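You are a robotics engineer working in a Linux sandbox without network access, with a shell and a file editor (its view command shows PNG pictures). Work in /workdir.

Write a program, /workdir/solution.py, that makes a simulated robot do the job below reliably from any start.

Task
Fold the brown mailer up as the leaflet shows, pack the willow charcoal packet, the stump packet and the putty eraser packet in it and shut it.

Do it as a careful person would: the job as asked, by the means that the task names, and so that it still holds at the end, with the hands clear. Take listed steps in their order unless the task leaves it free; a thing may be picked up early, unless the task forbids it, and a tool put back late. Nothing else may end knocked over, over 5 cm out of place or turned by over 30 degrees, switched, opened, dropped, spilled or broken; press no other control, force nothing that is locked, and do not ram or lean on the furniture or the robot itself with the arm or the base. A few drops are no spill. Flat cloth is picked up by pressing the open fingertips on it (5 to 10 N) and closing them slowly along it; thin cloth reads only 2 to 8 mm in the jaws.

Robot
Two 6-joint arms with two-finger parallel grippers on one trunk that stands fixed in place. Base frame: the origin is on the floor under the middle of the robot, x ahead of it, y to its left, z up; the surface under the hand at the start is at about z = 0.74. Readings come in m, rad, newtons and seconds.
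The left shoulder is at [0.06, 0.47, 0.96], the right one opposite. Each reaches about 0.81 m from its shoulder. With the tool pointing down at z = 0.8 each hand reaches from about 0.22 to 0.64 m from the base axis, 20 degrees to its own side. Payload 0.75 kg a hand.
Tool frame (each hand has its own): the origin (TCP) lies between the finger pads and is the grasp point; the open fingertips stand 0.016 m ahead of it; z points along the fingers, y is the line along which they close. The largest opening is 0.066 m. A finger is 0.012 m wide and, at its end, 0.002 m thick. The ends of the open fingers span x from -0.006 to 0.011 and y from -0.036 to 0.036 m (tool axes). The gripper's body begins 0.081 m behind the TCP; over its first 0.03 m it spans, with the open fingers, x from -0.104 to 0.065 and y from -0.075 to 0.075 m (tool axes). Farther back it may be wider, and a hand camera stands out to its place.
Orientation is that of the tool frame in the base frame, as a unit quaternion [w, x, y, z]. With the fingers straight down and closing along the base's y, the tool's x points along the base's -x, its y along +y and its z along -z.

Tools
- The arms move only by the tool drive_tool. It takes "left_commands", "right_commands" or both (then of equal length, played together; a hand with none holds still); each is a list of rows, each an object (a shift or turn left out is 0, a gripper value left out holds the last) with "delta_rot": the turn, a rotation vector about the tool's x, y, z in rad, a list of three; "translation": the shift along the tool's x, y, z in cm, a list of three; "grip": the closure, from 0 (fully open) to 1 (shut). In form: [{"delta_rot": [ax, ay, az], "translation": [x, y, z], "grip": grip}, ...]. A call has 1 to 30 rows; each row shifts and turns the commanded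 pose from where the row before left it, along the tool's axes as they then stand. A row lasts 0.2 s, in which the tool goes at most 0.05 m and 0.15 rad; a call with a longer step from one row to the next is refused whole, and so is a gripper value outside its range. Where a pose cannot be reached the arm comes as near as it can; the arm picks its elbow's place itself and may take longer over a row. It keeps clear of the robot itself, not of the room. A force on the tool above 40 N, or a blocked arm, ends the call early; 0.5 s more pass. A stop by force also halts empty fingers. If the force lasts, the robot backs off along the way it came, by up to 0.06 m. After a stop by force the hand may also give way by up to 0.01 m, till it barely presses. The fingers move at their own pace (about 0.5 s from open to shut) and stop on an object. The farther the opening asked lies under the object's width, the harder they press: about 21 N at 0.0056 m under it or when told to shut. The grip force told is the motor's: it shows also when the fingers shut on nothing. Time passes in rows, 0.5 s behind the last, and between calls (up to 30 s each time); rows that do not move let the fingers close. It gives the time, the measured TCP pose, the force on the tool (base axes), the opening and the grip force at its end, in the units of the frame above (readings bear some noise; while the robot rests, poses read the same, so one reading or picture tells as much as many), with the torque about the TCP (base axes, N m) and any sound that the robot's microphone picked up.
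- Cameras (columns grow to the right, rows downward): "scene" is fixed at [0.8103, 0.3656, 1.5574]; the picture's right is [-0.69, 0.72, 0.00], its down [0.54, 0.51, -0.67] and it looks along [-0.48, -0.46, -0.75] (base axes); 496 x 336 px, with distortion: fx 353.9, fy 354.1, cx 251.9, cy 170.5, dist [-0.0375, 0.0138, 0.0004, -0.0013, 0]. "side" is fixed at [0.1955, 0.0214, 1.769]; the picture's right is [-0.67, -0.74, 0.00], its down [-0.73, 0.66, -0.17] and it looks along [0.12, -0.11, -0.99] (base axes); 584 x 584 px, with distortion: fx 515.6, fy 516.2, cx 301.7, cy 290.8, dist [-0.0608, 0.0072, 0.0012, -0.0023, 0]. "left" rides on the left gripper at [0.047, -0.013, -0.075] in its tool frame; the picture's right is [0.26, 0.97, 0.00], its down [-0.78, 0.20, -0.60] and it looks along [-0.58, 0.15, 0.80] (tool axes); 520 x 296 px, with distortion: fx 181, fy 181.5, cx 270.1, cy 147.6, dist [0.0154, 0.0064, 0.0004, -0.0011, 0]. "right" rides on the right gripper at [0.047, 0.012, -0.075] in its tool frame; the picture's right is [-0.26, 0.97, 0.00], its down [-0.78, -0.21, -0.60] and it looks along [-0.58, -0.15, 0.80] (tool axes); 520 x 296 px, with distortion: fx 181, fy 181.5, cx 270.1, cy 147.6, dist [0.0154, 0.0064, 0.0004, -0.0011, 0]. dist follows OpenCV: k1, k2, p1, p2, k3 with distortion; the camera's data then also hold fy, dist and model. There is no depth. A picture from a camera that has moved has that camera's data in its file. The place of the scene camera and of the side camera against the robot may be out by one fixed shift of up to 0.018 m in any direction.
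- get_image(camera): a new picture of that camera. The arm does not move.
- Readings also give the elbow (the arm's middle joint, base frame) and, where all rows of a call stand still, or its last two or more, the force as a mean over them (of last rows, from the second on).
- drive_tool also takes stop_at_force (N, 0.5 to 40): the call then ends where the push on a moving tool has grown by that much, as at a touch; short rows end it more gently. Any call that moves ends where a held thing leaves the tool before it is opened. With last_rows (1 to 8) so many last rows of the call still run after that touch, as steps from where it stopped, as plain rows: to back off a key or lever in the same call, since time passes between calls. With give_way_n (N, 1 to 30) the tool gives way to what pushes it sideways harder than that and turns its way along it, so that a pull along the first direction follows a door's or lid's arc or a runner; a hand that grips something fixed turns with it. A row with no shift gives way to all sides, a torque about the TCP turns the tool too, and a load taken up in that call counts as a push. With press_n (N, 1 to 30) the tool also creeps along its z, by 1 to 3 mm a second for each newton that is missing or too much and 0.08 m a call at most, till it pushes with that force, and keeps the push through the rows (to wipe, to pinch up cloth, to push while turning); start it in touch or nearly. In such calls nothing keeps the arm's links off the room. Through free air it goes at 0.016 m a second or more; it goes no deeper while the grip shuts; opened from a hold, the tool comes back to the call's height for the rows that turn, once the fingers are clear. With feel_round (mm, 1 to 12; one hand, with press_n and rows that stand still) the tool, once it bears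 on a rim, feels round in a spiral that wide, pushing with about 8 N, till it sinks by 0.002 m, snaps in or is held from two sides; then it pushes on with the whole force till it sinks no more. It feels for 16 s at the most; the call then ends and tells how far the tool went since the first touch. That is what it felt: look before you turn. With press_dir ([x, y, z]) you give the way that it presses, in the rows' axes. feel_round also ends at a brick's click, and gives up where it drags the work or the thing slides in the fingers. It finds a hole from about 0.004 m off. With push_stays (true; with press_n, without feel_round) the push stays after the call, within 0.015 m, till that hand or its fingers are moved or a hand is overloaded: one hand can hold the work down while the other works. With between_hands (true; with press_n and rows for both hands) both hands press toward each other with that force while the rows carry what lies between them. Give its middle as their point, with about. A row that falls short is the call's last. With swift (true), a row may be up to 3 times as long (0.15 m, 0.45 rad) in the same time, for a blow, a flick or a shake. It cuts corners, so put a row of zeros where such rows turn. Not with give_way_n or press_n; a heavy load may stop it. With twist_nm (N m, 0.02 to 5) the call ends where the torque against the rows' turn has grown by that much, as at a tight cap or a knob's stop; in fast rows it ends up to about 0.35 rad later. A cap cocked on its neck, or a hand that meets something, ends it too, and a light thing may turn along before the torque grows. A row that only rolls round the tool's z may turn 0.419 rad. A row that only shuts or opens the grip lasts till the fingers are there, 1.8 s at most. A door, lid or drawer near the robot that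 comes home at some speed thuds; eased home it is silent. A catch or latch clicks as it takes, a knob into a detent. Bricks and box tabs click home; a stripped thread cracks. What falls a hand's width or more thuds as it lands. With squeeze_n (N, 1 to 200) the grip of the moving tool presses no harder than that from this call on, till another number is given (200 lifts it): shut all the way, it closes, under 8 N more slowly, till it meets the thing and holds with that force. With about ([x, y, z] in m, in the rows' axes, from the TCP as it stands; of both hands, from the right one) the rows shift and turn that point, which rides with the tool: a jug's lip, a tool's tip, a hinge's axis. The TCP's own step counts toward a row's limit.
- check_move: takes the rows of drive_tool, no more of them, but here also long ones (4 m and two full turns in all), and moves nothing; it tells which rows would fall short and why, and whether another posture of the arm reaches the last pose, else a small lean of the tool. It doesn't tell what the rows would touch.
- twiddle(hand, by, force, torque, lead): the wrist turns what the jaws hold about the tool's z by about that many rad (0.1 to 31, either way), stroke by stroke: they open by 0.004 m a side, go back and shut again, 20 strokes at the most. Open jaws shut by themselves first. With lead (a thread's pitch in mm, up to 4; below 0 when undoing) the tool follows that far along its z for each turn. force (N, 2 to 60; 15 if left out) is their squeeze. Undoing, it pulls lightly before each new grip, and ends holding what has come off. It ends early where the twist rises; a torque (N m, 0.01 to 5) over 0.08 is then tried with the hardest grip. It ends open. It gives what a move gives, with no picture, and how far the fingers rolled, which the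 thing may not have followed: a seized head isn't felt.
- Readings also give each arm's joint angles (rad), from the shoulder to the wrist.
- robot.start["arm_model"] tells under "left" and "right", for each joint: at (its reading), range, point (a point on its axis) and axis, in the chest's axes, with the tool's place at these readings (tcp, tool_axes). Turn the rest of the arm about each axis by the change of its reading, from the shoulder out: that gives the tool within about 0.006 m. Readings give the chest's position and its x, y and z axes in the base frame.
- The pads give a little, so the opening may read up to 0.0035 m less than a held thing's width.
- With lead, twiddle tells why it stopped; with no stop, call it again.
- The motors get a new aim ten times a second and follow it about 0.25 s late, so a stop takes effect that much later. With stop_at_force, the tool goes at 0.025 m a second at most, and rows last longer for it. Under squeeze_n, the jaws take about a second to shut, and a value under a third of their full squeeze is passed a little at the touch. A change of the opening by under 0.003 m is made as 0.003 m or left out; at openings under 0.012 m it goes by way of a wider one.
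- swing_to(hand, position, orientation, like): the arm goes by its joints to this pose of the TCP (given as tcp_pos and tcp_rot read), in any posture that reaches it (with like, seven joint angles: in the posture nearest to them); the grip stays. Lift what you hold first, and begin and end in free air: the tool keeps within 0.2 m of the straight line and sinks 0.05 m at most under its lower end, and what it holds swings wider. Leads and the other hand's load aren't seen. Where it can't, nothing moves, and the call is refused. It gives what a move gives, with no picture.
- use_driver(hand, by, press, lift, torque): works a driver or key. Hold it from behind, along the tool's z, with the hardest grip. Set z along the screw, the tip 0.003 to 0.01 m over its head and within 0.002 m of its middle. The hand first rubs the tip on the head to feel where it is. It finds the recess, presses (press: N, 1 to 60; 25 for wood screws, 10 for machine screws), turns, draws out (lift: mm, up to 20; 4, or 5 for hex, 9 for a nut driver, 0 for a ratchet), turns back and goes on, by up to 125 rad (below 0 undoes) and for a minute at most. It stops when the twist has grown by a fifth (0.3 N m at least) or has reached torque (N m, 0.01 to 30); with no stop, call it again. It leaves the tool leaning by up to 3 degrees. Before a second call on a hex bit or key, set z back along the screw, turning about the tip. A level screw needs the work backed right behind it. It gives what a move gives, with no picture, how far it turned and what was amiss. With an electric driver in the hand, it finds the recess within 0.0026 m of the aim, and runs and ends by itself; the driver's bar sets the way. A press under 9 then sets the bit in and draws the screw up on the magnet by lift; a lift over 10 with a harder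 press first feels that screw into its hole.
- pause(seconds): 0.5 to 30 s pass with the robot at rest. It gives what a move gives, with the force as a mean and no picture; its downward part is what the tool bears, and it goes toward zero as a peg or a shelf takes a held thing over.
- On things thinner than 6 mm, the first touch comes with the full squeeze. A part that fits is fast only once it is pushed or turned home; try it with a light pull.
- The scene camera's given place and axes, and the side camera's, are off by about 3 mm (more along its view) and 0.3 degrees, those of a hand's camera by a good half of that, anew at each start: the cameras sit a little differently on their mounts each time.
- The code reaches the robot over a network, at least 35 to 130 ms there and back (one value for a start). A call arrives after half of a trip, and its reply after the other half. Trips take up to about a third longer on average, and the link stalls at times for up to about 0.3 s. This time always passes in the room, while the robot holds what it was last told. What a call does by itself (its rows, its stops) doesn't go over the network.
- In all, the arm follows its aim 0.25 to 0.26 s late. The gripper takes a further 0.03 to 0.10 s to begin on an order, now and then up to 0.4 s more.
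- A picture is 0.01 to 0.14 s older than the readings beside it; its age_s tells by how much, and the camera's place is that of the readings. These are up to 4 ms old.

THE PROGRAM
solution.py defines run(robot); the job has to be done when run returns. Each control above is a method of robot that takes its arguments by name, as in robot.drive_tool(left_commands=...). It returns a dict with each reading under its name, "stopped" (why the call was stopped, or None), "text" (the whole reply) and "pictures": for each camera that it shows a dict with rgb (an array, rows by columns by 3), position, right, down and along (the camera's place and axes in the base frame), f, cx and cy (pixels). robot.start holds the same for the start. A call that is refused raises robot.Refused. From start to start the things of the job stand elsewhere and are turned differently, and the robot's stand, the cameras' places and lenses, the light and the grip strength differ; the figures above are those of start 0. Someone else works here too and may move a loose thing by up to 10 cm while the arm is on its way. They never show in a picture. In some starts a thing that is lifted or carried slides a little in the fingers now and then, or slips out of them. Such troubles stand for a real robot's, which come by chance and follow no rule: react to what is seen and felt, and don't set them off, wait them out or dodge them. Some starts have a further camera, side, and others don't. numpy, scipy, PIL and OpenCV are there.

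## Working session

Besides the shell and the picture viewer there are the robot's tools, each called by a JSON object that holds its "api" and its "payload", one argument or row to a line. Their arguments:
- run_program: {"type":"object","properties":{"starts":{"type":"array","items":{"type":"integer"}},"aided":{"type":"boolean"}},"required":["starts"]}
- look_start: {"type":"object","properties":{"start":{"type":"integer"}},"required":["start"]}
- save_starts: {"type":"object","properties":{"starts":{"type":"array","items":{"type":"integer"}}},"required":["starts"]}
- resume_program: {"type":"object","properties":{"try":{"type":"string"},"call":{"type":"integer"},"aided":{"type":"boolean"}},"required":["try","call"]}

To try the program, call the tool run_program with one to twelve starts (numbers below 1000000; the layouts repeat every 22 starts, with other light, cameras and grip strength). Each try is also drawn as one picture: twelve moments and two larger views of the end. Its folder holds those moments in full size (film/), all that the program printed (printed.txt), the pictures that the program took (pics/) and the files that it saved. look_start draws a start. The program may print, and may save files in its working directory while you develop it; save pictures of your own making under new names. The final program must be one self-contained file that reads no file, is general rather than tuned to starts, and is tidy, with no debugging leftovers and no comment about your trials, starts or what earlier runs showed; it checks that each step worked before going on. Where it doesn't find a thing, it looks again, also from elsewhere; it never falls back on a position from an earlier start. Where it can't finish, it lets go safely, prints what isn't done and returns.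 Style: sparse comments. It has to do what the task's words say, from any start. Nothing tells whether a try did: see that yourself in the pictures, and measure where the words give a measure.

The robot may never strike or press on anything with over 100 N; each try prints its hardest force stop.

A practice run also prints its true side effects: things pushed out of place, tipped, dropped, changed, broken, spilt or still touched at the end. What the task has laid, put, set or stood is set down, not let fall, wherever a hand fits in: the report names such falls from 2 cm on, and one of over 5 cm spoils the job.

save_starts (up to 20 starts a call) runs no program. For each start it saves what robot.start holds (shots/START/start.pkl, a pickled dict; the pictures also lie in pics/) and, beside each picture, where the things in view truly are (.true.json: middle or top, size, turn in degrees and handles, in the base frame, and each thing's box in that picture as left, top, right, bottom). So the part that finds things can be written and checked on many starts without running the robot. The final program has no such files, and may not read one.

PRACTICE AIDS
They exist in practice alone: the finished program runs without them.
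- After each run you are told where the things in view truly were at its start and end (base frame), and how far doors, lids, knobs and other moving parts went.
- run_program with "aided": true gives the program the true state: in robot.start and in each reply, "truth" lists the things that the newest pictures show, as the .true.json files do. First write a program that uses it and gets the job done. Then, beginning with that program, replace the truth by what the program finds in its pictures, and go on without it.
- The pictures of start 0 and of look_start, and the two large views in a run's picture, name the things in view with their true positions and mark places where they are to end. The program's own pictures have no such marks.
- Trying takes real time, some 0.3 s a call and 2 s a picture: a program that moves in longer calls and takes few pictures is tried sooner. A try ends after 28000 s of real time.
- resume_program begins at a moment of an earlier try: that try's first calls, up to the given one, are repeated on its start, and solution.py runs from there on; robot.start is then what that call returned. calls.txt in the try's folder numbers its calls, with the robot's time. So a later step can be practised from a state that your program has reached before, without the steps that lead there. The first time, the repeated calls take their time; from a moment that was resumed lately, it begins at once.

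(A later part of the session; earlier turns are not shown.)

```bash
cd /workdir; cat src/steps.py
```

```text
from model import *

# How each hand is held for a step: azimuth, tilt and roll as for the left side of the blank;
# for "roll" the roll, skew and place along the wall; for a hold the tilt and roll.
ATTITUDE = {
    "left": {"front ear": (-90, 45, 90), "back ear": (-75, 55, 90), "side": (-90, 42, -90), "roll": (90, 13, -4),
             "front": (40, 180), "lid": (65, 180)},
    "right": {"front ear": (-100, 35, 60), "back ear": (-75, 55, 90), "side": (-90, 42, -90), "roll": (90, 18, -8),
              "front": (42, 0), "back": (70, 0), "lid": (70, 180)},
}
HOLDS = {"front": (-96.5, 50, 40), "back": (95.5, 70, 85), "lid": (172, 50, 100)}
# Place (u, v), skew and roll of the grip on an ear, with its wall flat and with its wall raised.
LOW_GRIP = {"back": (80, 113, 25, -90), "front": (78, 113, 10, -90)}
HIGH_GRIP = {"back": (87, 108, 39, 90), "front": (87, 108, 42, -90)}
CREASING = 30


class Steps:
    """The moves that fold and pack the mailer, each from where the model has it."""

    def note(self, *a, **k): pass
    tips = tab = note

    def expect(self, angles):
        self.box = self.box.folded(angles)

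    def rise(self, arm, height=120, back=0):
        p, R = arm.aim()
        p = p - R[:, 2] * back
        arm.move((p, R), (np.r_[p[:2], max(p[2], TABLE + height)], R))

    def lift(self, holder, height):
        p, R = holder.aim()
        holder.move((p + UP * (height - holder.raised), R), step=6)
        holder.raised = height

    def clasp(self, arm, panel):
        if not 0.7 < arm.width < 10:
            raise Trouble(f"the {arm.name} hand did not get hold of the {panel}")
        arm.holds, arm.raised = panel, 0

    def drag(self, shift):
        """Slides the flat blank with both fingertips on its base."""
        arm, box = self.left, self.box
        p, R = box.at(-20, 40), box.lean(0, 0)
        depth = 3 * arm.softness(p)
        self.travel(arm, (p + UP * 70, R), OPEN)
        arm.move((p + UP * 12, R))
        arm.anchor()
        arm.move((p - UP * depth, R), step=3)
        arm.move((p - UP * depth + shift, R), step=10)
        self.box = box.moved(box.place + 0.7 * shift)
        self.rise(arm)

    def pinch_ear(self, wall, tilt=2.4):
        """Starts the fold of a left ear that lies flat: one fingertip at its edge, the other on top, just past its crease."""
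        arm, box = self.left, self.box
        R, inward = box.lean(-90, tilt, -90), -box.axes[:, 1]
        p = box.at(76 if wall == "back" else -76, 107.5)
        depth = 2.6 * arm.softness(p)
        self.travel(arm, (p + UP * 50, R), 58)
        arm.pressing = True
        arm.move((p + UP * 25, R), (p + UP * 8, R), step=9)
        arm.anchor()
        arm.move((p + UP * 0.3, R), step=3)
        p[2] = arm.now()[0][2] - depth
        arm.move((p, R), step=3)
        arm.jaws(0, squeeze=7, rows=1)
        self.tips("squeezed")
        width, tip = arm.width, np.r_[arm.now()[0][:2], p[2] + 1] + toward(R, inward) * arm.width / 2

        def turned(a, lift=0):
            R = box.lean(-90, -a, -90)
            return tip + UP * lift - toward(R, inward) * width / 2, R

        top = max(a for a in range(25, 56, 5) if a == 25 or arm.solve(*turned(a))[1] > 3)
        arm.play([turned(a) for a in (*np.arange(1 - tilt, 4), 6, *range(10, top + 1, 5))])
        self.tips("turned")
        arm.pressing = False
        arm.play([turned(top, depth + 1), turned(top - 2, depth + 6)], [0, OPEN])
        arm.move(turned(top - 8, depth + 16), turned(15, 50), turned(10, 85), step=15)
        self.expect({f"left {wall} ear": spring_back(top + 6)})

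    def on_ear(self, wall, angle, ear_angle, u, v, skew, roll):
        R, t = self.box.folded({wall: angle, f"left {wall} ear": ear_angle}).frame(f"left {wall} ear")
        g = 1 if wall == "back" else -1
        return R @ [g * u, v, 0] + t, R @ lean(-90 - g * skew, 90, roll)

    def take_ear(self, wall, angle=45, grip=None):
        """Takes the wall's left ear by its faces, which brings it to angle."""
        arm, ear = self.left, f"left {wall} ear"
        p, R = self.on_ear(wall, self.box.angles[wall], angle, *(grip or LOW_GRIP[wall]))
        astride = p + toward(R, UP) * 36 * sin(self.box.angles[ear] - angle)
        astride[2] = max(astride[2], TABLE + 10.5)
        self.travel(arm, (astride - R[:, 2] * 60 + UP * 15, R), 22)
        arm.move((astride - R[:, 2] * 42, R))
        arm.anchor()
        arm.move((astride, R), step=8)
        self.tips("astride")
        arm.jaws(0, rows=1)
        arm.move((p, R), step=3)
        self.clasp(arm, ear)
        self.expect({ear: angle})
        self.note("ear held")

    def drop_ear(self):
        arm = self.left
        arm.jaws(30, rows=1)
        ear, arm.holds, (p, R) = arm.holds, None, arm.aim()
        p = p - toward(R, UP) * 5
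        arm.move((p - R[:, 2] * 40, R), (p - R[:, 2] * 60 + self.box.axes[:, 1] * 50 + UP * 30, R))
        self.expect({ear: 25})

    def raise_wall(self, wall):
        """Turns the wall part of the way up by the ear that the left hand holds."""
        top = 84 if wall == "back" else 46
        way = np.r_[np.linspace(0, top, 13)[1:], np.linspace(top, spring_back(top), 7)[1:]]
        self.left.move(*[self.on_ear(wall, a, 45, *LOW_GRIP[wall]) for a in way], step=15)
        self.expect({wall: spring_back(top - 6)})
        self.drop_ear()

    def fold_wall(self, wall, dwell=0):
        """Lays the wall right over by its left ear, so that it springs back to upright."""
        arm, ear, grip = self.left, f"left {wall} ear", HIGH_GRIP[wall]

        def bent(a):
            return np.interp(a, [0, 30, 60, 100, 155], [50, 40, 30, 0, -30])

        def grasp(a):
            p, R = self.on_ear(wall, a, bent(a), *grip)
            return p - UP * np.interp(a, [30, 90], [0, 1.5]), R

        start = self.box.angles[wall]
        self.take_ear(wall, bent(start), grip)
        arm.move(*[grasp(a) for a in np.linspace(start, 152, 24)[1:]], step=15)
        arm.wait(dwell)
        self.note("over")
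        arm.move(*[grasp(a) for a in np.linspace(152, 90, 11)[1:]], step=15)
        arm.jaws(30, rows=1)
        arm.holds, (p, R) = None, arm.aim()
        arm.move((p - R[:, 2] * 40, R), (p - R[:, 2] * 60 + self.box.axes[:, 1] * 76, R))
        self.expect({wall: 86 if dwell else 73, ear: 3})

    def hold(self, arm, panel):
        """Takes the front wall from above, or the back wall or the lid from the side, by its faces."""
        (tilt, roll), (u, v, depth), (R, t) = ATTITUDE[arm.name][panel], HOLDS[panel], self.box.frame(panel)
        p, R = R @ [u, v * arm.side, 0] + t, R @ ry(np.sign(u) * np.pi / 2) @ lean(-90 * arm.side, tilt, roll * arm.side)
        self.travel(arm, (p - R[:, 2] * (depth + 20) + UP * 50, R), 44)
        arm.move((p - R[:, 2] * depth, R))
        arm.anchor()
        arm.move((p, R), step=15)
        arm.jaws(0, rows=4)
        self.clasp(arm, panel)

    def let_go(self, arm):
        arm.jaws(36)
        (p, R), depth = arm.aim(), HOLDS[arm.holds][2]
        arm.holds = None
        arm.move((p - R[:, 2] * depth, R), (p - R[:, 2] * (depth + 20) + UP * 50, R))

    def carry(self, arm, angle=None, place=None):
        """Slides the box over the table, or turns the held panel, with the arm that holds it."""
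        box, panel, (p, R), way = self.box, arm.holds, arm.aim(), []
        p, arm.raised = p - UP * arm.raised, 0
        R0, t0 = box.frame(panel)
        new = np.r_[box.place if place is None else place, box.angles[panel] if angle is None else angle]
        for *place, angle in np.linspace(np.r_[box.place, box.angles[panel]], new, 9)[1:]:
            self.box = box.moved(place).folded({panel: angle})
            R1, t1 = self.box.frame(panel)
            way.append((R1 @ R0.T @ (p - t0) + t1, R1 @ R0.T @ R))
        arm.move(*way, step=10)

    def sweep_ear(self, arm, wall, dwell=CREASING):
        box, s = self.box, arm.side
        panel, g = f"{arm.name} {wall} ear", 1 if wall == "back" else -1
        R = box.lean(*ATTITUDE[arm.name][wall + " ear"], side=s)

        def push(a):
            return box.folded({panel: a}).on(panel, g * np.interp(a, [50, 95], [80, 66]), s * 122, -4), R

        p = push(-25)[0]
        away, clear = box.axes @ [0, s * 70, 45], box.axes @ [0, s * 100, 85]
        self.travel(arm, (p + clear, R), 0)
        arm.move((p + away, R), (p + away / 4, R))
        arm.anchor()
        arm.move((p, R), *[push(a) for a in range(-15, 151, 11)], step=8)
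        arm.wait(dwell)
        self.note("ear")
        arm.move(*[push(a) for a in range(140, 49, -15)], step=10)
        p = push(50)[0]
        arm.move((p + away, R), (p + clear, R))
        self.expect({panel: 85})

    def raise_side(self, arm):
        """The other hand lifts the box, so that a finger gets under the side's free edge and can turn it up."""
        box, s = self.box, arm.side
        inward, R = box.axes @ [0, -s, 0], box.lean(*ATTITUDE[arm.name]["side"], side=s)

        def hook(a, ahead=2.0):
            m = box.folded({arm.name + " outer": a})
            tip = m.on(arm.name + " inner", -25, s * 220, -1.4) + R[:, 2] * 22
            if a + box.angles[arm.name + " top"] + box.angles[arm.name + " inner"] > 48:
                tip = m.on(arm.name + " inner", -25, s * 198, -1.4)
            return tip + inward * ahead + toward(R, inward) * 22 + UP * max(0, TABLE + 7 - tip[2]), R

        p = hook(0, -34)[0]
        self.travel(arm, (p + UP * 110, R), 44)
        self.lift(arm.other, 26)
        arm.move((p + UP * 14, R))
        arm.anchor()
        arm.move((p, R), step=5)
        self.tips("before", arm)
        arm.move(hook(0), hook(10), step=6)
        self.lift(arm.other, 0)
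        arm.move(*[hook(a) for a in np.linspace(12, 96, 22)], step=10)
        self.note("side up")
        arm.move(*[hook(a) for a in range(88, 39, -8)], step=15)
        self.rise(arm, back=50)
        self.expect({arm.name + " outer": 42})

    def roll_side(self, arm):
        """One finger pushes the inner wall over and down, the other comes down outside, and the jaws close."""
        box, s = self.box, arm.side
        inward = box.axes @ [0, -s, 0]
        roll, skew, u = ATTITUDE[arm.name]["roll"]
        R = box.lean(-90, 0, roll, skew, side=s)

        def inner(p, opening=48):
            return p - toward(R, inward) * opening / 2, R

        def behind(a):
            return box.folded({arm.name + " outer": a}).on(arm.name + " inner", u, s * 200, -10)

        start, rolled = box.angles[arm.name + " outer"], box.angles[arm.name + " top"] + box.angles[arm.name + " inner"]
        if rolled < 130:
            p = inner(behind(start) - inward * 34)[0]
            self.travel(arm, (p + UP * 70, R), 48)
            arm.move((p, R))
            arm.anchor()
            arm.move(*[inner(behind(a)) for a in np.linspace(start, 84, 8)], step=10)
            arm.move(*[inner(box.at(u, s * (85 + 39 * cos(a)), 65 + 37 * sin(a))) for a in range(100, 181, 10)], step=6)
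        else:
            self.travel(arm, inner(box.at(u, s * 46, 130)), 48)
            arm.move(inner(box.at(u, s * 46, 80)))
            arm.anchor()
        arm.move(inner(box.at(u, s * 46, 20)), inner(box.at(u, s * 46, 9)), step=6)
        self.tab("down", arm)
        arm.settle(3.5, 1)
        self.tab("down", arm)
        gaps = np.arange(44, 15, -4)
        arm.play([inner(box.at(u, s * (92 - w), 9), w) for w in gaps], gaps, squeeze_n=15)
        p = box.at(u, s * 85.5, 9)
        arm.move((p, R), step=1, opening=0)
        arm.jaws(0, squeeze=21)
        self.tab("shut", arm)
        arm.jaws(0, squeeze=6, rows=1)
        arm.move(*[(p, box.lean(-90, -tilt, roll, skew, side=s)) for tilt in (3, 6, 9, 9)])
        self.tab("tilted", arm)
        arm.jaws(24, rows=1)
        self.tab("open", arm)
        self.expect({f"{arm.name} {panel}": 90 for panel in ("outer", "top", "inner", "front ear", "back ear")})
        self.expect({"front": 89, "back": 89})
        strip = box.at(u, s * 84.5, 66)
        arm.move((p - R[:, 2] * 40, R), (strip + UP * 26, R))
        arm.move((strip + UP * 10, R), step=5, opening=5)
        arm.anchor()
        arm.pressing = True
        arm.move((strip - UP * (2 + 1.5 * arm.softness(p)), R), step=3)
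        self.tab("pressed", arm)
        arm.pressing = False
        self.rise(arm, back=70)

    def bend_lid(self):
        """Bends the lid back, to make room for the hand."""
        arm, box = self.right, self.box
        R = box.lean(30, 40)

        def push(a):
            return box.folded({"lid": a}).on("lid", 190, -48, 3), R

        p = push(20)[0]
        self.travel(arm, (p - R[:, 2] * 70, R), 0)
        arm.move((p, R))
        arm.anchor()
        arm.move(*[push(a) for a in range(10, -86, -5)], step=12)
        self.note("lid back")
        arm.move(*[push(a) for a in range(-75, -14, 10)], (p - R[:, 2] * 70, R), step=15)
        self.expect({"lid": -40})

    def pick(self, p, R, width):
        arm = self.right
        arm.move((p + UP * 28, R))
        arm.anchor()
        arm.move((p, R), step=6)
        arm.settle(3, 1)
        arm.jaws(0, squeeze=8, rows=1)
        if abs(arm.width - width) > 5:
            raise Trouble("the packet is not in the jaws as it should be")

    def set_down(self, p, R):
        arm = self.right
        over = np.r_[p[:2], TABLE + 100]
        arm.move((over, R), (over - UP * 15, R))
        arm.anchor()
        arm.move((p + UP * 10, R), (p, R), step=6)
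        arm.settle(2)
        self.tips("down", arm)
        arm.jaws(arm.width + 8, rows=2)
        arm.load = arm.load[:0]
        arm.move((over + UP * 20, R), step=12)

    def put(self, level, tilt, roll):
        arm, box = self.right, self.box
        R = box.lean(90, tilt, roll)
        self.travel(arm, (box.at(-15, -170, 115), R))
        self.set_down(box.at(-3, 5, level + 7), R)
        arm.move((box.at(-15, -150, 135), R))

    def fold_wing(self, arm, keep=False):
        """One finger sweeps the wing round while the other passes behind the lid; with keep, the jaws then hold both."""
        box, s = self.box, arm.side
        panel, (tilt, roll), F = arm.name + " wing", ATTITUDE[arm.name]["lid"], box.frame("lid")[0]
        R, forward = F @ ry(np.pi / 2) @ lean(-90 * s, tilt, roll * s), F[:, 2]

        def push(a):
            give = 30 * cos(min(a, 100)) * forward - 9 * s * sin(a) * F[:, 1]
            return box.folded({panel: a}).on(panel, 172, s * 117, -3) + give - forward * 30, R

        p = push(0)[0] - forward * 58
        self.travel(arm, (p - R[:, 2] * 60 + UP * 50, R), 60)
        arm.move((p - R[:, 2] * 40, R), (p, R))
        arm.anchor()
        arm.move(*[push(a) for a in range(0, 131, 10)], step=8)
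        if keep:
            gaps = np.arange(56, 7, -4)
            heights = np.minimum(gaps - 2, (gaps + 8) * 30 / 68)
            arm.play([(box.on("lid", 172, s * (77 - np.sqrt(36 ** 2 - n ** 2)), n - w / 2), R) for w, n in zip(gaps, heights)], gaps)
            arm.jaws(0, rows=2)
            self.clasp(arm, "lid")
            self.expect({panel: 172})
        else:
            arm.move(push(143), step=8)
            arm.wait(30)
            self.note("wing")
            p = push(90)[0] + F[:, 1] * s * 40
            arm.move(push(125), push(110), (p, R), (p - R[:, 2] * 40 + UP * 50, R), step=12)
            self.expect({panel: 90})

    def fold_tuck(self):
        """One finger sweeps the tuck over and down, the other comes down behind the lid."""
        arm, box = self.left, self.box
        R, back = box.lean(-90, 0), box.axes[:, 0]

        def push(a):
            grip, give = box.on("lid", 172, 25), turn(-box.axes[:, 1] * np.radians(7 + 10 * cos(a)))
            return grip + give @ (box.folded({"tuck": a}).on("tuck", 256, 25, 6) - grip) + back * 30, R

        p = box.on("tuck", 256, 25, -30) + back * 30
        self.travel(arm, (p + UP * 70, R), 60)
        arm.move((p, R))
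        arm.anchor()
        arm.move(*[push(a) for a in range(0, 121, 10)], step=8)
        self.expect({"tuck": 120})
        gaps, p = np.arange(56, 39, -4), arm.aim()[0]
        arm.play([(p - back * (60 - w) / 2, R) for w in gaps], gaps)
        arm.holds, arm.raised = "lid", 0

    def shut_lid(self):
        """Lowers the lid between the jaws till the tuck is inside the front wall, then presses it home."""
        arm = self.left
        self.carry(arm, 64)
        self.note("tuck in")
        box, back = self.box, self.box.axes[:, 0]

        def press(a, w):
            R = box.lean(-90, 0, 0, np.interp(a, [64, 85], [29, 0]))
            return box.folded({"lid": a}).on("lid", 180, 25, -1.4) - toward(R, back) * w / 2, R

        arm.move(press(64, 40), step=8)
        steps = [(64, 48), (65, 56), (67, 66)] + [(a, 66) for a in range(70, 97, 3)]
        arm.pressing = True
        arm.play([press(a, w) for a, w in steps], [w for _, w in steps])
        self.note("pressed")
        arm.pressing, arm.holds = False, None
        self.rise(arm, 170)
        self.expect({"lid": 90, "tuck": 90, "right wing": 100})
```

```bash
cd /workdir; cat src/job.py
```

```text
from see import *
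from plan import *

# Azimuth from the way out from the shoulder, tilt, roll and distance of the pictures for calibration.
SURVEY = ((0, 0, 0, 360), (-35, 25, 70, 290), (0, 40, 150, 280), (50, 30, 0, 270), (35, 25, -70, 290), (0, 15, -140, 260), (-50, 35, 0, 270))
# Where the mailer is best worked on, if there is room.
FLAT, SIDES, PACKING = (372, 225, -7), {"left": (385, 148, 0), "right": (375, 115, 0)}, (370, 90, -5)
# Places to look at when something is searched for.
SEARCH = ((430, -240), (420, -60), (420, -420), (300, -200), (540, -200), (400, 120), (400, 300))
BOARD = (140, 260, 18)
PACKETS = {"willow charcoal": ("black", (115, 40, 16)), "stump": ("yellow", (105, 36, 16)), "putty eraser": ("blue", (50, 40, 16))}


class Seeing(Steps):
    """Gets the hands about, and keeps the model of the scene true to the pictures."""

    def __init__(self, robot):
        self.left, self.right = Arm(robot, "left"), Arm(robot, "right")
        self.left.other, self.right.other = self.right, self.left
        self.room, self.box, self.seen, self.packed = Room(), Mailer(375, 150, 0), None, {}

    def report(self, *_): pass

    def clearance(self, arm):
        """A function that tells how near the arm comes to anything at each of some joint positions."""
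        others, girth = arm.other.cloud(arm.other.q_aim, arm.other.opening)
        things, forearm = cKDTree(np.vstack([self.box.surface(10), others[girth == 0]])), cKDTree(others[girth > 0])

        def gaps(joints, opening):
            points, girth = arm.cloud(joints, opening)
            near = [tree.query(points, distance_upper_bound=120)[0] for tree in (things, forearm)]
            return (np.min([near[0], near[1] - 40, self.room.gap(points), points[..., 2] - TABLE], 0) - girth).min(-1)

        return gaps

    def travel(self, arm, pose, opening=None):
        """Through free air to pose, by the shortest of a few ways that keeps clear of everything."""
        gaps, (p0, R0), (p1, R1), routes = self.clearance(arm), arm.aim(), pose, []
        upright = [(np.array([330, 300 * arm.side, 1000]), lean(-40 * arm.side, 15))]
        for via in ([], upright):
            for up, out, back in ((0, 0, 0), (50, 0, 0), (0, 0, 50), (30, 60, 0), (110, 0, 0), (90, 120, 0)):
                shift = [0, out * arm.side, up]
                ends = [[(p + shift - R[:, 2] * back, R)] for p, R in ((p0, R0), (p1, R1))]
                ends = [end if up + back and arm.solve(*end[0])[1] > 0 else [] for end in ends]
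                joints = arm.arc(ends[0] + via + ends[1] + [pose])
                cost = (np.maximum(28 - gaps(joints, max(arm.opening, opening or 0)), 0) ** 2).sum()
                routes.append((cost + 4 * len(joints), joints))
                if cost < 4:
                    break
            if cost < 4:
                break
        arm.drive(min(routes, key=lambda route: route[0])[1], opening)

    def park(self, arm):
        self.travel(arm, (np.array([260.0, 560.0 * arm.side, 980.0]), lean(20 * arm.side, 10)), OPEN)

    def snap(self, arm):
        self.seen = View(arm, arm.call("get_image", camera=arm.name)["pictures"][arm.name])
        return self.seen

    def view(self, arm, target, azimuth=None, tilt=0, roll=0, distance=300):
        """A picture of target from about that direction and distance."""
        gaps, changes = self.clearance(arm), grid(np.arange(-60, 61, 15), [-10, 0, 10, 20, 30], [0, 40, 80])
        azimuth = self.outward(arm, target) if azimuth is None else azimuth
        for turned, tilted, farther in changes[np.argsort(length(changes * [1, 1.5, 0.5]), kind="stable")]:
            R = lean(azimuth + turned, tilt + tilted, roll)
            p = target - R @ ([43, -12 * arm.side, -91] + (distance + farther) * np.array([-0.27, 0.08 * arm.side, 0.96]))
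            q, slack = arm.solve(p, R)
            if slack > 3 and gaps(q, OPEN) > 30:
                self.travel(arm, (p, R), OPEN)
                break
        return self.snap(arm)

    def outward(self, arm, target):
        return np.degrees(np.arctan2(*(target - arm.shoulder)[1::-1]))

    def calibrate(self):
        """Finds the flat blank, and by pictures of it from all round where the hands truly are."""
        outlines = []
        for arm, attitudes in ((self.left, SURVEY[:-1]), (self.right, SURVEY), (self.left, SURVEY[-1:])):
            self.park(arm.other)
            for azimuth, tilt, roll, distance in attitudes:
                target = self.box.at(40, 0)
                view = self.view(arm, target, self.outward(arm, target) + azimuth * arm.side, tilt, roll * arm.side, distance)
                box = find_box([view], self.box, *((56, 12) if outlines else (182, 54)))
                box, outline = fit([view], box, {}, place=(0.01, 0.01, 0.01), nudge=(30, 6), reaches=(16, 12, 8, 5, 3, 2.5))
                self.report("survey", box.agreement)
                if box.agreement > 0.5:
                    outlines += outline
                    self.box, error = calibrate((self.left, self.right), outlines, self.box if len(outlines) > 1 else box)
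        if len(outlines) < 11 or box.agreement <= 0.5 or error > 0.8:
            raise Trouble("the pictures of the flat mailer do not agree")
        self.room.measure(self.box)

    def look(self, arm, *loose):
        """Finds the mailer anew, from more sides if need be; the loose creases may be at any angle."""
        views, best = [], None
        for azimuth, tilt, distance, reach in ((-60, 25, 300, 28), (-105, 15, 340, 126), (-15, 10, 380, 210)):
            centre = self.box.at(15, 20 * arm.side, 35)
            target = (centre + np.mean([self.box.middle(name) for name in loose] or [centre], axis=0)) / 2
            views.append(self.view(arm, target, self.box.yaw + azimuth * arm.side, tilt, 0, distance))
            box = locate(views[-2:], self.box, loose, reach)
            self.report("located", box.agreement, *box.doubt.values()) if len(views) > 1 else 0
            if box.agreement > 0.4 and (best is None or box.agreement > best.agreement - 0.1):
                best, self.box = box, self.box.moved(box.place)
                if box.agreement > 0.55 and all(box.doubt[name] < 2.5 for name in loose):
                    break
        if best is None:
            raise Trouble("the mailer does not look as it should")
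        self.box = best

    def spot_board(self, view):
        wood = view.likeness("wood") * (view.heights(self.box) < 0)
        place, quality = find_block(view, wood, BOARD, 0, ((self.room.near, self.room.far), (-600, 200)))
        self.report("board", place, quality)
        if quality > 0.5:
            self.room.board = place
        return place, quality

    def find_board(self):
        for x, y in SEARCH:
            place, quality = self.spot_board(self.view(self.right, np.array([x, y, TABLE]), distance=400))
            if 0.2 < quality < 0.8:
                quality = self.spot_board(self.view(self.right, np.r_[place[:2], TABLE], distance=380))[1]
            if quality > 0.5:
                return
        raise Trouble("the board with the packets is not to be seen")

    def levels(self, place):
        """The heights at which a packet may lie at that place."""
        p = np.r_[place[:2], TABLE]
        if (abs(self.box.local(p)[:2]) < (50, 82)).all():
            return [CARD + 16 * layer for layer in range(len(self.packed) + 1)]
        beyond = (abs((p[:2] - self.room.board[:2]) @ rz(np.radians(self.room.board[2]))[:2, :2]) - np.divide(BOARD[:2], 2)).max()
        return [BOARD[2]] * int(beyond < 12) + [0] * int(beyond > -12)

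    def spot(self, view, name, near=None):
        """The packet's place and level in this view, or None."""
        (colour, size), heights = PACKETS[name], view.heights(self.box)
        spans = ((self.room.near, self.room.far + 30), (-620, 420)) if near is None else near[:2, None] + [-50, 50]
        likeness, found = view.likeness(colour), []
        for level in {*self.levels(self.box.place), 0, BOARD[2]} if near is None else self.levels(near):
            place, quality = find_block(view, likeness * (heights < level + size[2]), size, level, spans)
            if level in self.levels(place) and quality > 0.45:
                found.append((quality, place, level))
        self.report("spot", name, *[x for one in found for x in one])
        return max(found, key=lambda one: one[0])[1:] if found else None

    def find_packet(self, name):
        for x, y in (self.room.board[:2], self.box.place[:2], *SEARCH):
            view = self.view(self.right, np.array([x, y, TABLE + 20]), distance=340)
            self.spot_board(view)
            found = self.spot(view, name)
            if found:
                return found
        raise Trouble(f"the {name} packet is not to be seen")


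class Job(Seeing):
    doing, setbacks, source = "starting", 0, None

    def room_for(self, *script):
        return Rehearsal(self, script).margins(self.box.place[None])[0]

    def shift(self, home, *script, avoid=None):
        """Slides the held box to where there is room for the steps of script; tells whether it moved."""
        place, margin = Rehearsal(self, script).best_place(self.box.place, home, avoid)
        self.report("station", place, margin)
        moving = length(place - self.box.place) > 0
        if moving:
            self.carry(self.left if self.left.holds else self.right, place=place)
        return moving

    def station(self, home, *script, avoid=None):
        holder = self.left if self.left.holds else self.right
        if self.shift(home, *script, avoid=avoid):
            self.lift(holder, -2)
            self.look(holder.other)

    def grip(self, arm, panel, home):
        """Has arm hold the panel; where it has no room for that, the other hand first slides the box."""
        if arm.holds:
            return
        if self.room_for((Steps.hold, arm, panel)) < min(5, self.room_for((Steps.hold, arm.other, "front"))):
            self.hold(arm.other, "front")
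            self.shift(home, (Steps.hold, arm, panel))
            self.let_go(arm.other)
            self.look(arm.other)
        self.hold(arm, panel)

    def free_hands(self):
        """Lets go and backs out, from wherever a step broke off."""
        for arm in sorted((self.left, self.right), key=lambda arm: arm.holds is not None):
            arm.pressing, arm.holds = False, None
            arm.sync()
            with suppress(Trouble):
                if len(arm.load) and arm.width > 20:
                    self.rise(arm, 115)
                    self.travel(arm, (self.source[0] + UP * 90, self.source[1]))
                    self.set_down(*self.source)
            arm.load = arm.load[:0]
            for height in (0, 170):
                with suppress(Trouble):
                    if arm.now()[0][2] < TABLE + 230:
                        arm.jaws(min(max(arm.opening, arm.width + 12, 30), OPEN))
                        self.rise(arm, height, 35)
                arm.sync()

    def achieve(self, what, action, inspect=None, done=None):
        """Repeats action till inspect has shown it to be done; without these two, till it ends without trouble."""
        self.doing, self.setbacks, informed = what, 0, True
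        for _ in range(7):
            try:
                if informed:
                    if done and done():
                        return
                    informed = False
                    action()
                    if not done:
                        return
                if inspect:
                    inspect()
                informed = True
            except Trouble as trouble:
                print(f"{what}: {trouble}")
                self.setbacks += 1
                self.free_hands()
        if not (done and informed and done()):
            raise Trouble("it did not work in several tries")

    def crease(self, panel, least, arm, action, *loose):
        self.achieve(f"folding the {panel} panel", action, lambda: self.look(arm, panel, *loose), lambda: self.box.angles[panel] > least)

    def room_at_ear(self, wall):
        return self.room_for((Steps.pinch_ear, wall), (Steps.take_ear, wall), (Steps.drop_ear,))

    def start_ear(self, wall):
        ear = f"left {wall} ear"
        for tilt in (2.4, 2.0, 2.8, 2.4):
            if self.box.angles[ear] > (20 if self.setbacks else 12.5):
                break
            self.pinch_ear(wall, tilt)
            self.look(self.left, ear)
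        self.take_ear(wall)

    def make_room(self):
        """Brings the flat blank nearer to where the left hand can get at its back ear."""
        if self.room_at_ear("front") > 4:
            self.start_ear("front")
            self.shift(FLAT, (Steps.drop_ear,), (Steps.pinch_ear, "back"), (Steps.take_ear, "back"))
            self.drop_ear()
        else:
            self.drag(np.r_[(FLAT - self.box.place)[:2] / 2, 0])

    def start_wall(self, wall):
        self.start_ear(wall)
        then = [(Steps.pinch_ear, "front"), (Steps.take_ear, "front")] if wall == "back" else []
        self.shift(FLAT, (Steps.raise_wall, wall), (Steps.fold_wall, wall), *then)
        self.raise_wall(wall)

    def first_ear(self):
        L, R, home = self.left, self.right, SIDES["left"]
        self.grip(R, "front", home)
        self.station(home, (Steps.carry, R, 79), (Steps.sweep_ear, L, "front"), (Steps.carry, R, 89), (Steps.let_go, R), (Steps.hold, R, "back"))
        self.carry(R, 79)
        self.look(L)
        self.sweep_ear(L, "front")
        self.carry(R, 89)
        self.let_go(R)

    def at_side(self, arm, step, *arguments, then=()):
        """Does a step at the arm's side of the box, while the other hand holds it."""
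        holder, home = arm.other, SIDES[arm.name]
        self.grip(holder, "back" if holder is self.right else "front", home)
        self.station(home, (step, arm, *arguments), *then)
        step(self, arm, *arguments)

    def start_side(self, arm):
        self.at_side(arm, Steps.raise_side)
        if arm is self.left:
            self.carry(arm.other, 89)
        self.lift(arm.other, -2)

    def latch(self, arm):
        outer, top, inner = (f"{arm.name} {panel}" for panel in ("outer", "top", "inner"))
        clicks, tries = arm.clicks, []

        def action():
            tries.append(arm)
            self.at_side(arm, Steps.roll_side, then=[(Steps.let_go, arm.other)])
            if arm is self.left:
                self.let_go(arm.other)

        def inspect():
            self.look(arm, *(() if arm.clicks > clicks else (outer, inner)))

        def done():
            angles = self.box.angles
            return arm.clicks > clicks or len(tries) > 1 and angles[outer] > 82 and angles[top] + angles[inner] > 165

        self.achieve(f"rolling in the {arm.name} wall", action, inspect, done)

    def open_lid(self):
        self.grip(self.left, "front", PACKING)
        self.station(PACKING, (Steps.bend_lid,))
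        self.bend_lid()

    def lies_well(self, name, place, level):
        return (abs(self.box.local(cuboid(PACKETS[name][1], place, level))) < (46, 69, 58)).all()

    def choose_grasp(self, p, yaw, level, inside):
        """The hand's attitude for taking a packet at p, and its tilt and roll in the box; moves the box to where both have room."""
        arm, options, plans = self.right, [], []
        for end, tilt, roll, skew in grid((0, 180), (22, 28, 34)[:len(self.packed) + 1], (180, 0), (0, -10, 10)):
            R = lean(yaw + end, tilt, roll, skew)
            slack = min(arm.solve(p, R)[1], arm.solve(p + UP * 80, R)[1], 15)
            options.append((slack - abs(wrap(yaw + end - self.box.yaw - 90)) / 60 - tilt / 6 + roll / 60 - abs(skew) / 2, slack, R, tilt, roll))
        options.sort(key=lambda option: -option[0])
        if inside:
            return options[0][2:]
        for _, slack, R, tilt, roll in options[:8]:
            way = np.vstack([arm.hand(OPEN) @ R.T + p + UP * height for height in range(0, 101, 20)])
            margin = Rehearsal(self, [(Steps.put, level, tilt, roll)]).best_place(self.box.place, PACKING, way)[1]
            plans.append((min(slack, margin), way, R, tilt, roll))
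            if plans[-1][0] > 8:
                break
        _, way, R, tilt, roll = max(plans, key=lambda plan: plan[0])
        self.report("grasp", len(plans), tilt, roll, _)
        self.station(PACKING, (Steps.put, level, tilt, roll), avoid=way)
        return R, tilt, roll

    def transfer(self, name):
        """Takes a packet from wherever it lies, by its long sides, and sets it on the others in the box."""
        arm, size, goal = self.right, PACKETS[name][1], CARD + 16 * len(self.packed)
        self.grip(self.left, "front", PACKING)
        place, level = self.find_packet(name)
        if self.lies_well(name, place, level):
            return
        p, inside = np.r_[place[:2], TABLE + level + 7], self.levels(place)[0] == CARD
        R, tilt, roll = self.choose_grasp(p, place[2], goal, inside)
        self.travel(arm, (p + UP * 75, R), size[1] + (10 if inside else 22))
        found = self.spot(self.snap(arm), name, place)
        if not found or length(found[0][:2] - place[:2]) > 25 or abs(wrap(found[0][2] - place[2], 180)) > 20:
            raise Trouble(f"the {name} packet is not where it was")
        p, R = np.r_[found[0][:2], TABLE + found[1] + 7], rz(np.radians(wrap(found[0][2] - place[2], 180))) @ R
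        self.pick(p, R, size[1])
        arm.load, self.source = (cuboid(size, *found) - p) @ R, (p, R)
        arm.move((p + UP * 20, R), (np.r_[p[:2], TABLE + 100], R), step=15)
        self.put(goal, tilt, roll)

    def pack(self, name):
        def inspect():
            self.look(self.right)
            found = self.spot(self.seen, name, self.box.place)
            if not found:
                found = self.spot(self.view(self.right, self.box.at(0, 0, 20), self.box.yaw + 20), name, self.box.place)
            if found and self.lies_well(name, *found):
                self.packed[name] = found

        self.achieve(f"packing the {name} packet", lambda: self.transfer(name), inspect, lambda: name in self.packed)

    def ready_lid(self):
        L, R = self.left, self.right
        self.grip(L, "front", PACKING)
        self.station(SIDES["right"], (Steps.let_go, L), (Steps.hold, L, "lid"), (Steps.carry, L, 0), (Steps.fold_wing, R, True),
                     (Steps.let_go, L), (Steps.fold_wing, L), (Steps.carry, R, 28), (Steps.fold_tuck,), (Steps.let_go, R), (Steps.shut_lid,))
        self.let_go(L)
        self.look(R, "lid")

    def right_wing(self):
        L, R = self.left, self.right
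        self.hold(L, "lid")
        self.carry(L, 0)
        self.look(R)
        self.fold_wing(R, True)
        self.let_go(L)

    def left_wing(self):
        L, R = self.left, self.right
        if not R.holds:
            self.fold_wing(R, True)
        self.carry(R, 0)
        self.look(L)
        self.fold_wing(L)
        self.carry(R, 28)

    def close(self):
        self.fold_tuck()
        if self.right.holds:
            self.let_go(self.right)
        self.shut_lid()

    def walls(self):
        L = self.left
        self.achieve("making room", self.make_room, lambda: self.look(L, "left front ear"),
                     lambda: self.room_at_ear("back") > np.clip(self.room_at_ear("front"), 4, 8))
        for wall, upright, dwell in (("back", 62, 0), ("front", 81, 25)):
            self.crease(wall, 11, L, partial(self.start_wall, wall), f"left {wall} ear")
            self.crease(wall, upright, L, partial(self.fold_wall, wall, dwell), f"left {wall} ear")

    def left_side(self):
        L = self.left
        self.crease("left front ear", 80, L, self.first_ear)
        self.crease("left back ear", 62, L, partial(self.at_side, L, Steps.sweep_ear, "back", 0))
        self.crease("left outer", 25, L, partial(self.start_side, L))
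        self.latch(L)

    def right_side(self):
        R = self.right
        self.achieve("finding the board", self.find_board)
        for wall in ("back", "front"):
            self.crease(f"right {wall} ear", 78, R, partial(self.at_side, R, Steps.sweep_ear, wall))
        self.crease("right outer", 25, R, partial(self.start_side, R))
        self.latch(R)

    def packets(self):
        self.achieve("bending the lid back", self.open_lid, lambda: self.look(self.right, "lid"), lambda: self.box.angles["lid"] < -25)
        for name in PACKETS:
            self.pack(name)

    def lid(self):
        L, R = self.left, self.right
        self.achieve("making room for the lid", self.ready_lid, lambda: self.look(R, "lid"))
        self.achieve("folding the right wing", self.right_wing, lambda: R.holds or self.look(R, "lid", "right wing"),
                     lambda: self.box.angles["right wing"] > 78)
        self.crease("left wing", 76, L, self.left_wing, "lid")
        self.crease("lid", 84, L, self.close)

    def begin(self):
        self.achieve("finding the mailer", self.calibrate)
        self.achieve("finding the board", self.find_board)


def run(robot):
    job = Job(robot)
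    try:
        for part in (job.begin, job.walls, job.left_side, job.right_side, job.packets, job.lid):
            part()
        print("The mailer is folded, packed and shut.")
    except Exception as error:
        print(f"Not done: {job.doing}, and all that comes after it ({error}).")
        job.free_hands()
    for arm in (job.left, job.right):
        with suppress(Trouble):
            job.park(arm)
```

```bash
cd /workdir; cat dev/harness.py dev/log.sh dev/edit.py dev/alldry.sh; nproc
```

```text
"dev job: logging, checkpoints, truth beside the estimate"
import sys,os,pickle,inspect,time; sys.path[:0]=['/workdir/src','/workdir/dev']
from job import *
import job
np.set_printoptions(precision=1,suppress=True,linewidth=220)
_log=[None]
def P(*a):
    if _log[0] is None: _log[0]=open('log.txt','w')
    print(*a,file=_log[0],flush=True)
def short(n): return n.replace('brown mailer ','').replace('lid wing','wing').replace('tuck flap','tuck').replace('wall top','top').replace(' wall','')
PIVOT={'front':(-51.5,0),'back':(51.5,0),'lid':(114.5,0),'tuck':(214.3,0)}
for n,s in (('left',1),('right',-1)):
    PIVOT.update({n+' front ear':(-83.7,s*85),n+' back ear':(83.7,s*85),n+' wing':(162.85,s*77.1),n+' outer':(0,s*88.3),n+' top':(0,s*151.25),n+' inner':(0,s*158.1)})
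class Spy:
    "counts and logs the calls"
    def __init__(s,robot,n=0,check=True): s.r=robot; s.n=n; s.start=robot.start; s.Refused=robot.Refused; s.check=check; s.t=0; s.truth={}; s.last=None; s.pic=None
    def __getattr__(s,name):
        if name.startswith('__'): raise AttributeError(name)
        def f(**k):
            if name=='drive_tool' and s.check:
                c=s.r.check_move(**{a:b for a,b in k.items() if a.endswith('commands')}); s.n+=1
                if c['text']!='every row is in reach': P('  CHECK',s.n,c['text'][:300])
            o=getattr(s.r,name)(**k); s.n+=1
            if name!='get_image':
                s.t=o.get('t',s.t); s.last=o
                t=[l for l in o['text'].split('\n') if l and not l.startswith(('left','right','chest','t:','stops so'))]
                if t or o['stopped']: P('  call',s.n,str(t or o['stopped'])[:250])
            else:
                if 'heard' in o.get('text',''): P('  pic call',s.n,o['text'][-80:])
                s.truth={short(t['name']):t for t in o.get('truth',[])}; s.pic=o['pictures'][k['camera']]
            return o
        return f
def truth_box(S,old):
    m=S.get('brown mailer'); ang={k:t['now'] for k,t in S.items() if k in PANELS and 'now' in t}
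    A=dict(old.angles) if old else dict.fromkeys(PANELS,0.0); A.update(ang); M=Mailer(0,0,0,A)
    a=[];x=[]
    if m: a.append([0,0]); x.append(m['centre'][:2])
    for k in ang:
        p=PANELS[k][0]; ok=True
        while p!='base': ok&=p in ang; p=PANELS[p][0]
        if ok: a.append(M.on(k,*PIVOT[k])[:2]); x.append(S[k]['pivot'][:2])
    if len(a)<3: return Mailer(*old.place,A)
    a=np.array(a)@[1,1j]; x=1000*np.array(x)@[1,1j]; yaw=np.angle(((x-x.mean())*(a-a.mean()).conj()).sum()); c=x.mean()-np.exp(1j*yaw)*a.mean()
    return Mailer(c.real,c.imag,np.degrees(yaw),A)
def ab(k): return k.replace('left ','L').replace('right ','R').replace('front ear','fe').replace('back ear','be')
def show(b,S=None): return '(%.0f %.0f %.1f) '%tuple(b.place)+' '.join('%s=%.0f%s'%(ab(k),a,'?' if S and k not in S else '') for k,a in b.angles.items() if abs(a)>1.7)
_last={}
def brief(b,S):
    "only the creases that changed since they were last shown"
    o=[k for k in b.angles if k in S and abs(b.angles[k]-_last.get(k,0))>2.5]; _last.update({k:b.angles[k] for k in o})
    return '(%.0f %.0f %.1f) '%tuple(b.place)+' '.join('%s=%.0f'%(ab(k),b.angles[k]) for k in o) if S else ''
class Dev(Job):
    notes=True; gauge=np.zeros(3); extra=('scene',)
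    @property
    def spy(s): return s.left.robot
    def G(s,place):
        "true place -> own frame"
        return np.r_[(rz(np.radians(s.gauge[2]))@[*place[:2],0])[:2]+s.gauge[:2],place[2]+s.gauge[2]]
    def true(s,cams,S=None):
        S=dict(S or {})
        for c in cams: s.spy.get_image(camera=c); S.update(s.spy.truth)
        return S
    def tbox(s,S):
        b=truth_box(S,s.box)
        return b if (b.place==s.box.place).all() else b.moved(s.G(b.place))
    @property
    def aided(s): return 'truth' in s.spy.start
    def snap(s,arm):
        v=super().snap(arm); v.picture=s.spy.pic; v.truth=s.spy.truth; v.n=s.spy.n; s.views=getattr(s,'views',[])[-3:]+[v]
        pickle.dump(dict(arm=arm.name,pic=s.spy.pic,arms=[{k:x for k,x in a.__dict__.items() if k not in('robot','other')} for a in (s.left,s.right)],truth=v.truth,box=s.box,gauge=s.gauge),open('v%04d.pkl'%v.n,'wb'))
        return v
    def report(s,tag,*a):
        if tag=='survey': s.survey=getattr(s,'survey','')+' %.2f'%a[0]; return
        P(tag,*['%.2f'%x if isinstance(x,float) else x for x in a])
    def calibrate(s):
        s.survey=''
        try: super().calibrate()
        finally: P('CAL',s.survey,'box',s.box.place,*[f'{a.name} {np.degrees(a.offsets)} {a.shift}' for a in (s.left,s.right)])
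        S=s.true(('scene',),s.spy.truth) if s.aided else {}
        if 'brown mailer' in S:
            t=truth_box(S,None); a=s.box.yaw-t.yaw; s.gauge=np.r_[s.box.place[:2]-(rz(np.radians(a))@[t.x,t.y,0])[:2],a]; P('true',t.place)
    def free_hands(s):
        import traceback; e=sys.exc_info()[1]
        P('TROUBLE #%d'%s.spy.n,s.doing,'|',repr(e),[f'{t.name}:{t.lineno}' for t in traceback.extract_tb(e.__traceback__)][1:]); super().free_hands()
    def look(s,arm,*loose):
        before=s.box; t0=time.process_time(); n0=s.spy.n
        try: super().look(arm,*loose)
        finally:
            est=s.box; v=s.views[-1]; o=''; b=est; S={}
            if s.aided:
                S=s.true(s.extra,v.truth); b=s.tbox(S); m=S.get('brown mailer',{})
                o='| z %.0f tilt %s err %s '%(1000*m.get('centre',[0,0,0.7414])[2]-741.4,m.get('tilt'),est.place-b.place)+' '.join('%s%+.0f'%(ab(k),est.angles[k]-b.angles[k]) for k in b.angles if k in S and abs(est.angles[k]-b.angles[k])>3)
            pickle.dump(dict(views=[w.n for w in s.views if w.n>n0],before=before,loose=loose,truth=b,seen=list(S),est=est),open('l%04d.pkl'%v.n,'wb'))
            P('look',arm.name[0],'#%d t%.0f'%(v.n,s.spy.t),'(%.0f %.0f %.1f)'%tuple(est.place),*['%s=%.0f'%(ab(k),est.angles[k]) for k in loose],'ag %.2f'%getattr(est,'agreement',0),o)
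    def spot(s,view,name,near=None):
        f=super().spot(view,name,near); t=view.truth.get(name+' packet')
        if f and t: e=f[0]-s.G([*(1000*np.array(t['centre'][:2])),t['yaw']]); P('     err',np.r_[e[:2],wrap(e[2],180),f[1]+748-1000*t['centre'][2]],'local',s.box.local(np.r_[f[0][:2],TABLE]))
        return f
    def note(s,tag):
        if not s.notes: return
        S=s.true(('scene',)) if s.aided else {}; b=s.tbox(S)
        P('   ',tag,'#%d'%s.spy.n,brief(b,S),*[f'| {a.name[0]} at {b.local(a.now()[0])} err {(a.now()[0]-a.aim()[0])@b.axes} w {a.width:.1f}' for a in (s.left,s.right) if length(b.local(a.now()[0]))<250])
    def tips(s,tag,arm=None):
        if not s.notes: return
        a=arm or s.left; S=s.true((a.name,)) if s.aided else {}; b=s.tbox(S); p,R=a.now(); T=[b.local(p+k*R[:,1]*a.width/2) for k in (1,-1)]
        P('   ',tag,'#%d'%s.spy.n,brief(b,S),'tips',*T,'w %.1f'%a.width,'err',(p-a.aim()[0])@b.axes,'F',s.spy.last[a.name+'_contact_force'])
    def tab(s,tag,a):
        if not s.notes: return
        h=a.name; S=s.true((h,)) if s.aided else {}; b=s.tbox(S); A=[b.angles[f'{h} {k}'] for k in ('outer','top','inner')]
        P('   ',tag,'#%d'%s.spy.n,np.array(A),'tab',b.local(b.on(h+' inner',0,a.side*222.1))[1:].round(2).tolist(),'w %.1f'%a.width,'at',b.local(a.now()[0]),'f/b %.0f %.0f'%(b.angles['front'],b.angles['back']),'tilt',S.get('brown mailer',{}).get('tilt'),[k for k in ('outer','top','inner') if f'{h} {k}' not in S] or '')
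    def save(s,name):
        r=s.spy; s.left.robot=s.right.robot=None; s.views=[]; s.seen=None; pickle.dump((s.__dict__,r.n),open(name+'.pkl','wb')); s.left.robot=s.right.robot=r; P('SAVED',name,'call',r.n)
def begin(robot,resume=None,cls=Dev,check=True):
    if type(robot).__name__=='Fake': return robot.dry(resume)
    if resume:
        d,n=pickle.load(open('/workdir/runs/'+resume+'.pkl','rb')); J=cls.__new__(cls); J.__dict__.update(d); J.left.robot=J.right.robot=Spy(robot,n,check); J.left.pressing=J.right.pressing=False
        return J
    return cls(Spy(robot,0,check))

def parts(J,names='begin walls left_side right_side packets lid'):
    try:
        for n in names.split(): getattr(J,n)(); J.save(n)
        P('FINISHED t%.0f'%J.spy.t)
    except Exception as e:
        if type(J).__name__=='DryJob': raise
        J.free_hands()
    for a in (J.left,J.right):
        with suppress(Trouble): J.park(a)
def guarded(f):
    import traceback
    def run(robot):
        try: f(robot)
        except Exception as e:
            if type(robot).__name__=='Fake': raise
            P('ENDED',type(e).__name__,e,[f'{t.name}:{t.lineno}' for t in traceback.extract_tb(e.__traceback__)][2:])
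    return run
cd /workdir; d=$(ls -d runs/*_start* | tail -1); echo $d; cat $d/log.txt | sed -E 's/ (Lfe|Lbe|Rfe|Rbe|Louter|Router|Ltop|Rtop|Linner|Rinner)=[0-9]+\??//g'
def sub(path,a,b):
    s=open(path).read(); assert s.count(a)==1,(path,s.count(a),a); open(path,'w').write(s.replace(a,b))
def between(path,a,z,b):
    s=open(path).read(); i=s.index(a); j=s.index(z,i+1) if z else len(s); open(path,'w').write(s[:i]+b+s[j:])
cd /workdir; (python3 dev/dry.py 0,1,2,3,4,5,6,7,8,9,10 > /tmp/d1.txt 2>&1 & python3 dev/dry.py 11,12,13,14,15,16,17,18,19,20,21 > /tmp/d2.txt 2>&1; wait); cat /tmp/d1.txt /tmp/d2.txt | sed -E 's/\[ */[/g; s/  +/ /g; s/ ; / /g; s/action\/|at_side\/|achieve\/|<lambda>\///g' | cut -c1-200
2
```

{"api": "run_program", "payload": {
  "starts": [18],
  "aided": true
}}

```text
start 18: the program ran to its end; ended at 854 s after 667 calls; force stops 3, the hardest at 42 N; side effects: none; picture: runs/081_start18/film.png
truly, at the start (base frame, m): brown mailer middle [0.331, 0.278, 0.741], turned -97.0 degrees; willow charcoal packet middle [0.351, -0.181, 0.766], turned 149.0 degrees; brown mailer inside top [0.335, 0.278, 0.743], turned -97.0 degrees; stump packet middle [0.395, -0.108, 0.766], turned 149.0 degrees; putty eraser packet middle [0.439, -0.035, 0.766], turned 149.0 degrees; goods board middle [0.395, -0.108, 0.749], turned 149.0 degrees; brown mailer right inner wall middle [0.307, 0.091, 0.741], turned to -0.0 degrees (shut 90.0, open 0.0); brown mailer right wall top middle [0.311, 0.125, 0.741], turned to -0.0 degrees (shut 90.0, open 0.0); brown mailer right outer wall middle [0.316, 0.159, 0.741], turned to -0.0 degrees (shut 90.0, open 0.0); brown mailer right back ear middle [0.398, 0.161, 0.741], turned to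 0.0 degrees (shut 90.0, open 0.0); brown mailer right lid wing middle [0.481, 0.158, 0.741], turned to 0.0 degrees (shut 90.0, open 0.0); brown mailer back wall middle [0.414, 0.268, 0.741], turned to -0.0 degrees (shut 90.0, open 0.0); brown mailer right front ear middle [0.236, 0.182, 0.741], turned to -0.0 degrees (shut 90.0, open 0.0); brown mailer front wall middle [0.249, 0.289, 0.741], turned to 0.0 degrees (shut 90.0, open 0.0); brown mailer left outer wall middle [0.346, 0.397, 0.741], turned to -0.0 degrees (shut 90.0, open 0.0); brown mailer lid middle [0.494, 0.257, 0.741], turned to -0.0 degrees (shut 90.0, open 0.0)
truly, at the end (base frame, m): brown mailer middle [0.378, 0.12, 0.741], turned -74.0 degrees; willow charcoal packet middle [0.353, -0.191, 0.766], turned 145.0 degrees; brown mailer inside top [0.382, 0.121, 0.743], turned -74.0 degrees; stump packet middle [0.401, -0.121, 0.766], turned 145.0 degrees; putty eraser packet middle [0.449, -0.051, 0.766], turned 146.0 degrees; brown mailer left lid wing middle [0.403, 0.23, 0.854], turned to 0.2 degrees (shut 90.0, open 0.0); brown mailer left wall top middle [0.355, 0.202, 0.804], turned to 94.1 degrees (shut 90.0, open 0.0); brown mailer left outer wall middle [0.354, 0.205, 0.773], turned to 89.6 degrees (shut 90.0, open 0.0); brown mailer left back ear middle [0.384, 0.209, 0.772], turned to 89.4 degrees (shut 90.0, open 0.0); brown mailer left front ear middle [0.327, 0.194, 0.771], turned to 89.4 degrees (shut 90.0, open 0.0); brown mailer left inner wall middle [0.356, 0.198, 0.773], turned to 85.3 degrees (shut 90.0, open 0.0)
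truly, parts that move: brown mailer right inner wall turns from 90 (shut) to 0 (open) degrees: -0 at the start, -0 to 110 on the way, 60.2 at the end; brown mailer right wall top turns from 90 (shut) to 0 (open) degrees: -0 at the start, -0 to 99.3 on the way, 56.3 at the end; brown mailer right outer wall turns from 90 (shut) to 0 (open) degrees: -0 at the start, -1.8 to 90.4 on the way, 55.3 at the end; brown mailer right back ear turns from 90 (shut) to 0 (open) degrees: 0 at the start, -13.2 to 146.5 on the way, 85.8 at the end; brown mailer right lid wing turns from 90 (shut) to 0 (open) degrees: 0 at the start, 0 to 0 on the way, 0 at the end; brown mailer back wall turns from 90 (shut) to 0 (open) degrees: -0 at the start, -0 to 143.9 on the way, 88.8 at the end; brown mailer right front ear turns from 90 (shut) to 0 (open) degrees: -0 at the start, -21.4 to 146.8 on the way, 87.8 at the end; brown mailer front wall turns from 90 (shut) to 0 (open) degrees: 0 at the start, 0 to 145.8 on the way, 90.2 at the end
rolling in the right wall: the right arm was held up: stopped in row 9 (right hand): the force on the tool passed its limit at 42 N (the readings are from after the stop); the commanded pose is now the measured one
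rolling in the right wall: the right arm was held up: stopped in row 9 (right hand): the force on the tool passed its limit at 40 N (the readings are from after the stop); the commanded pose is now the measured one
rolling in the right wall: the left arm was held up: stopped in row 3 (left hand): the force on the tool passed its limit at 40 N (the readings are from after the stop); the commanded pose is now the measured one
```

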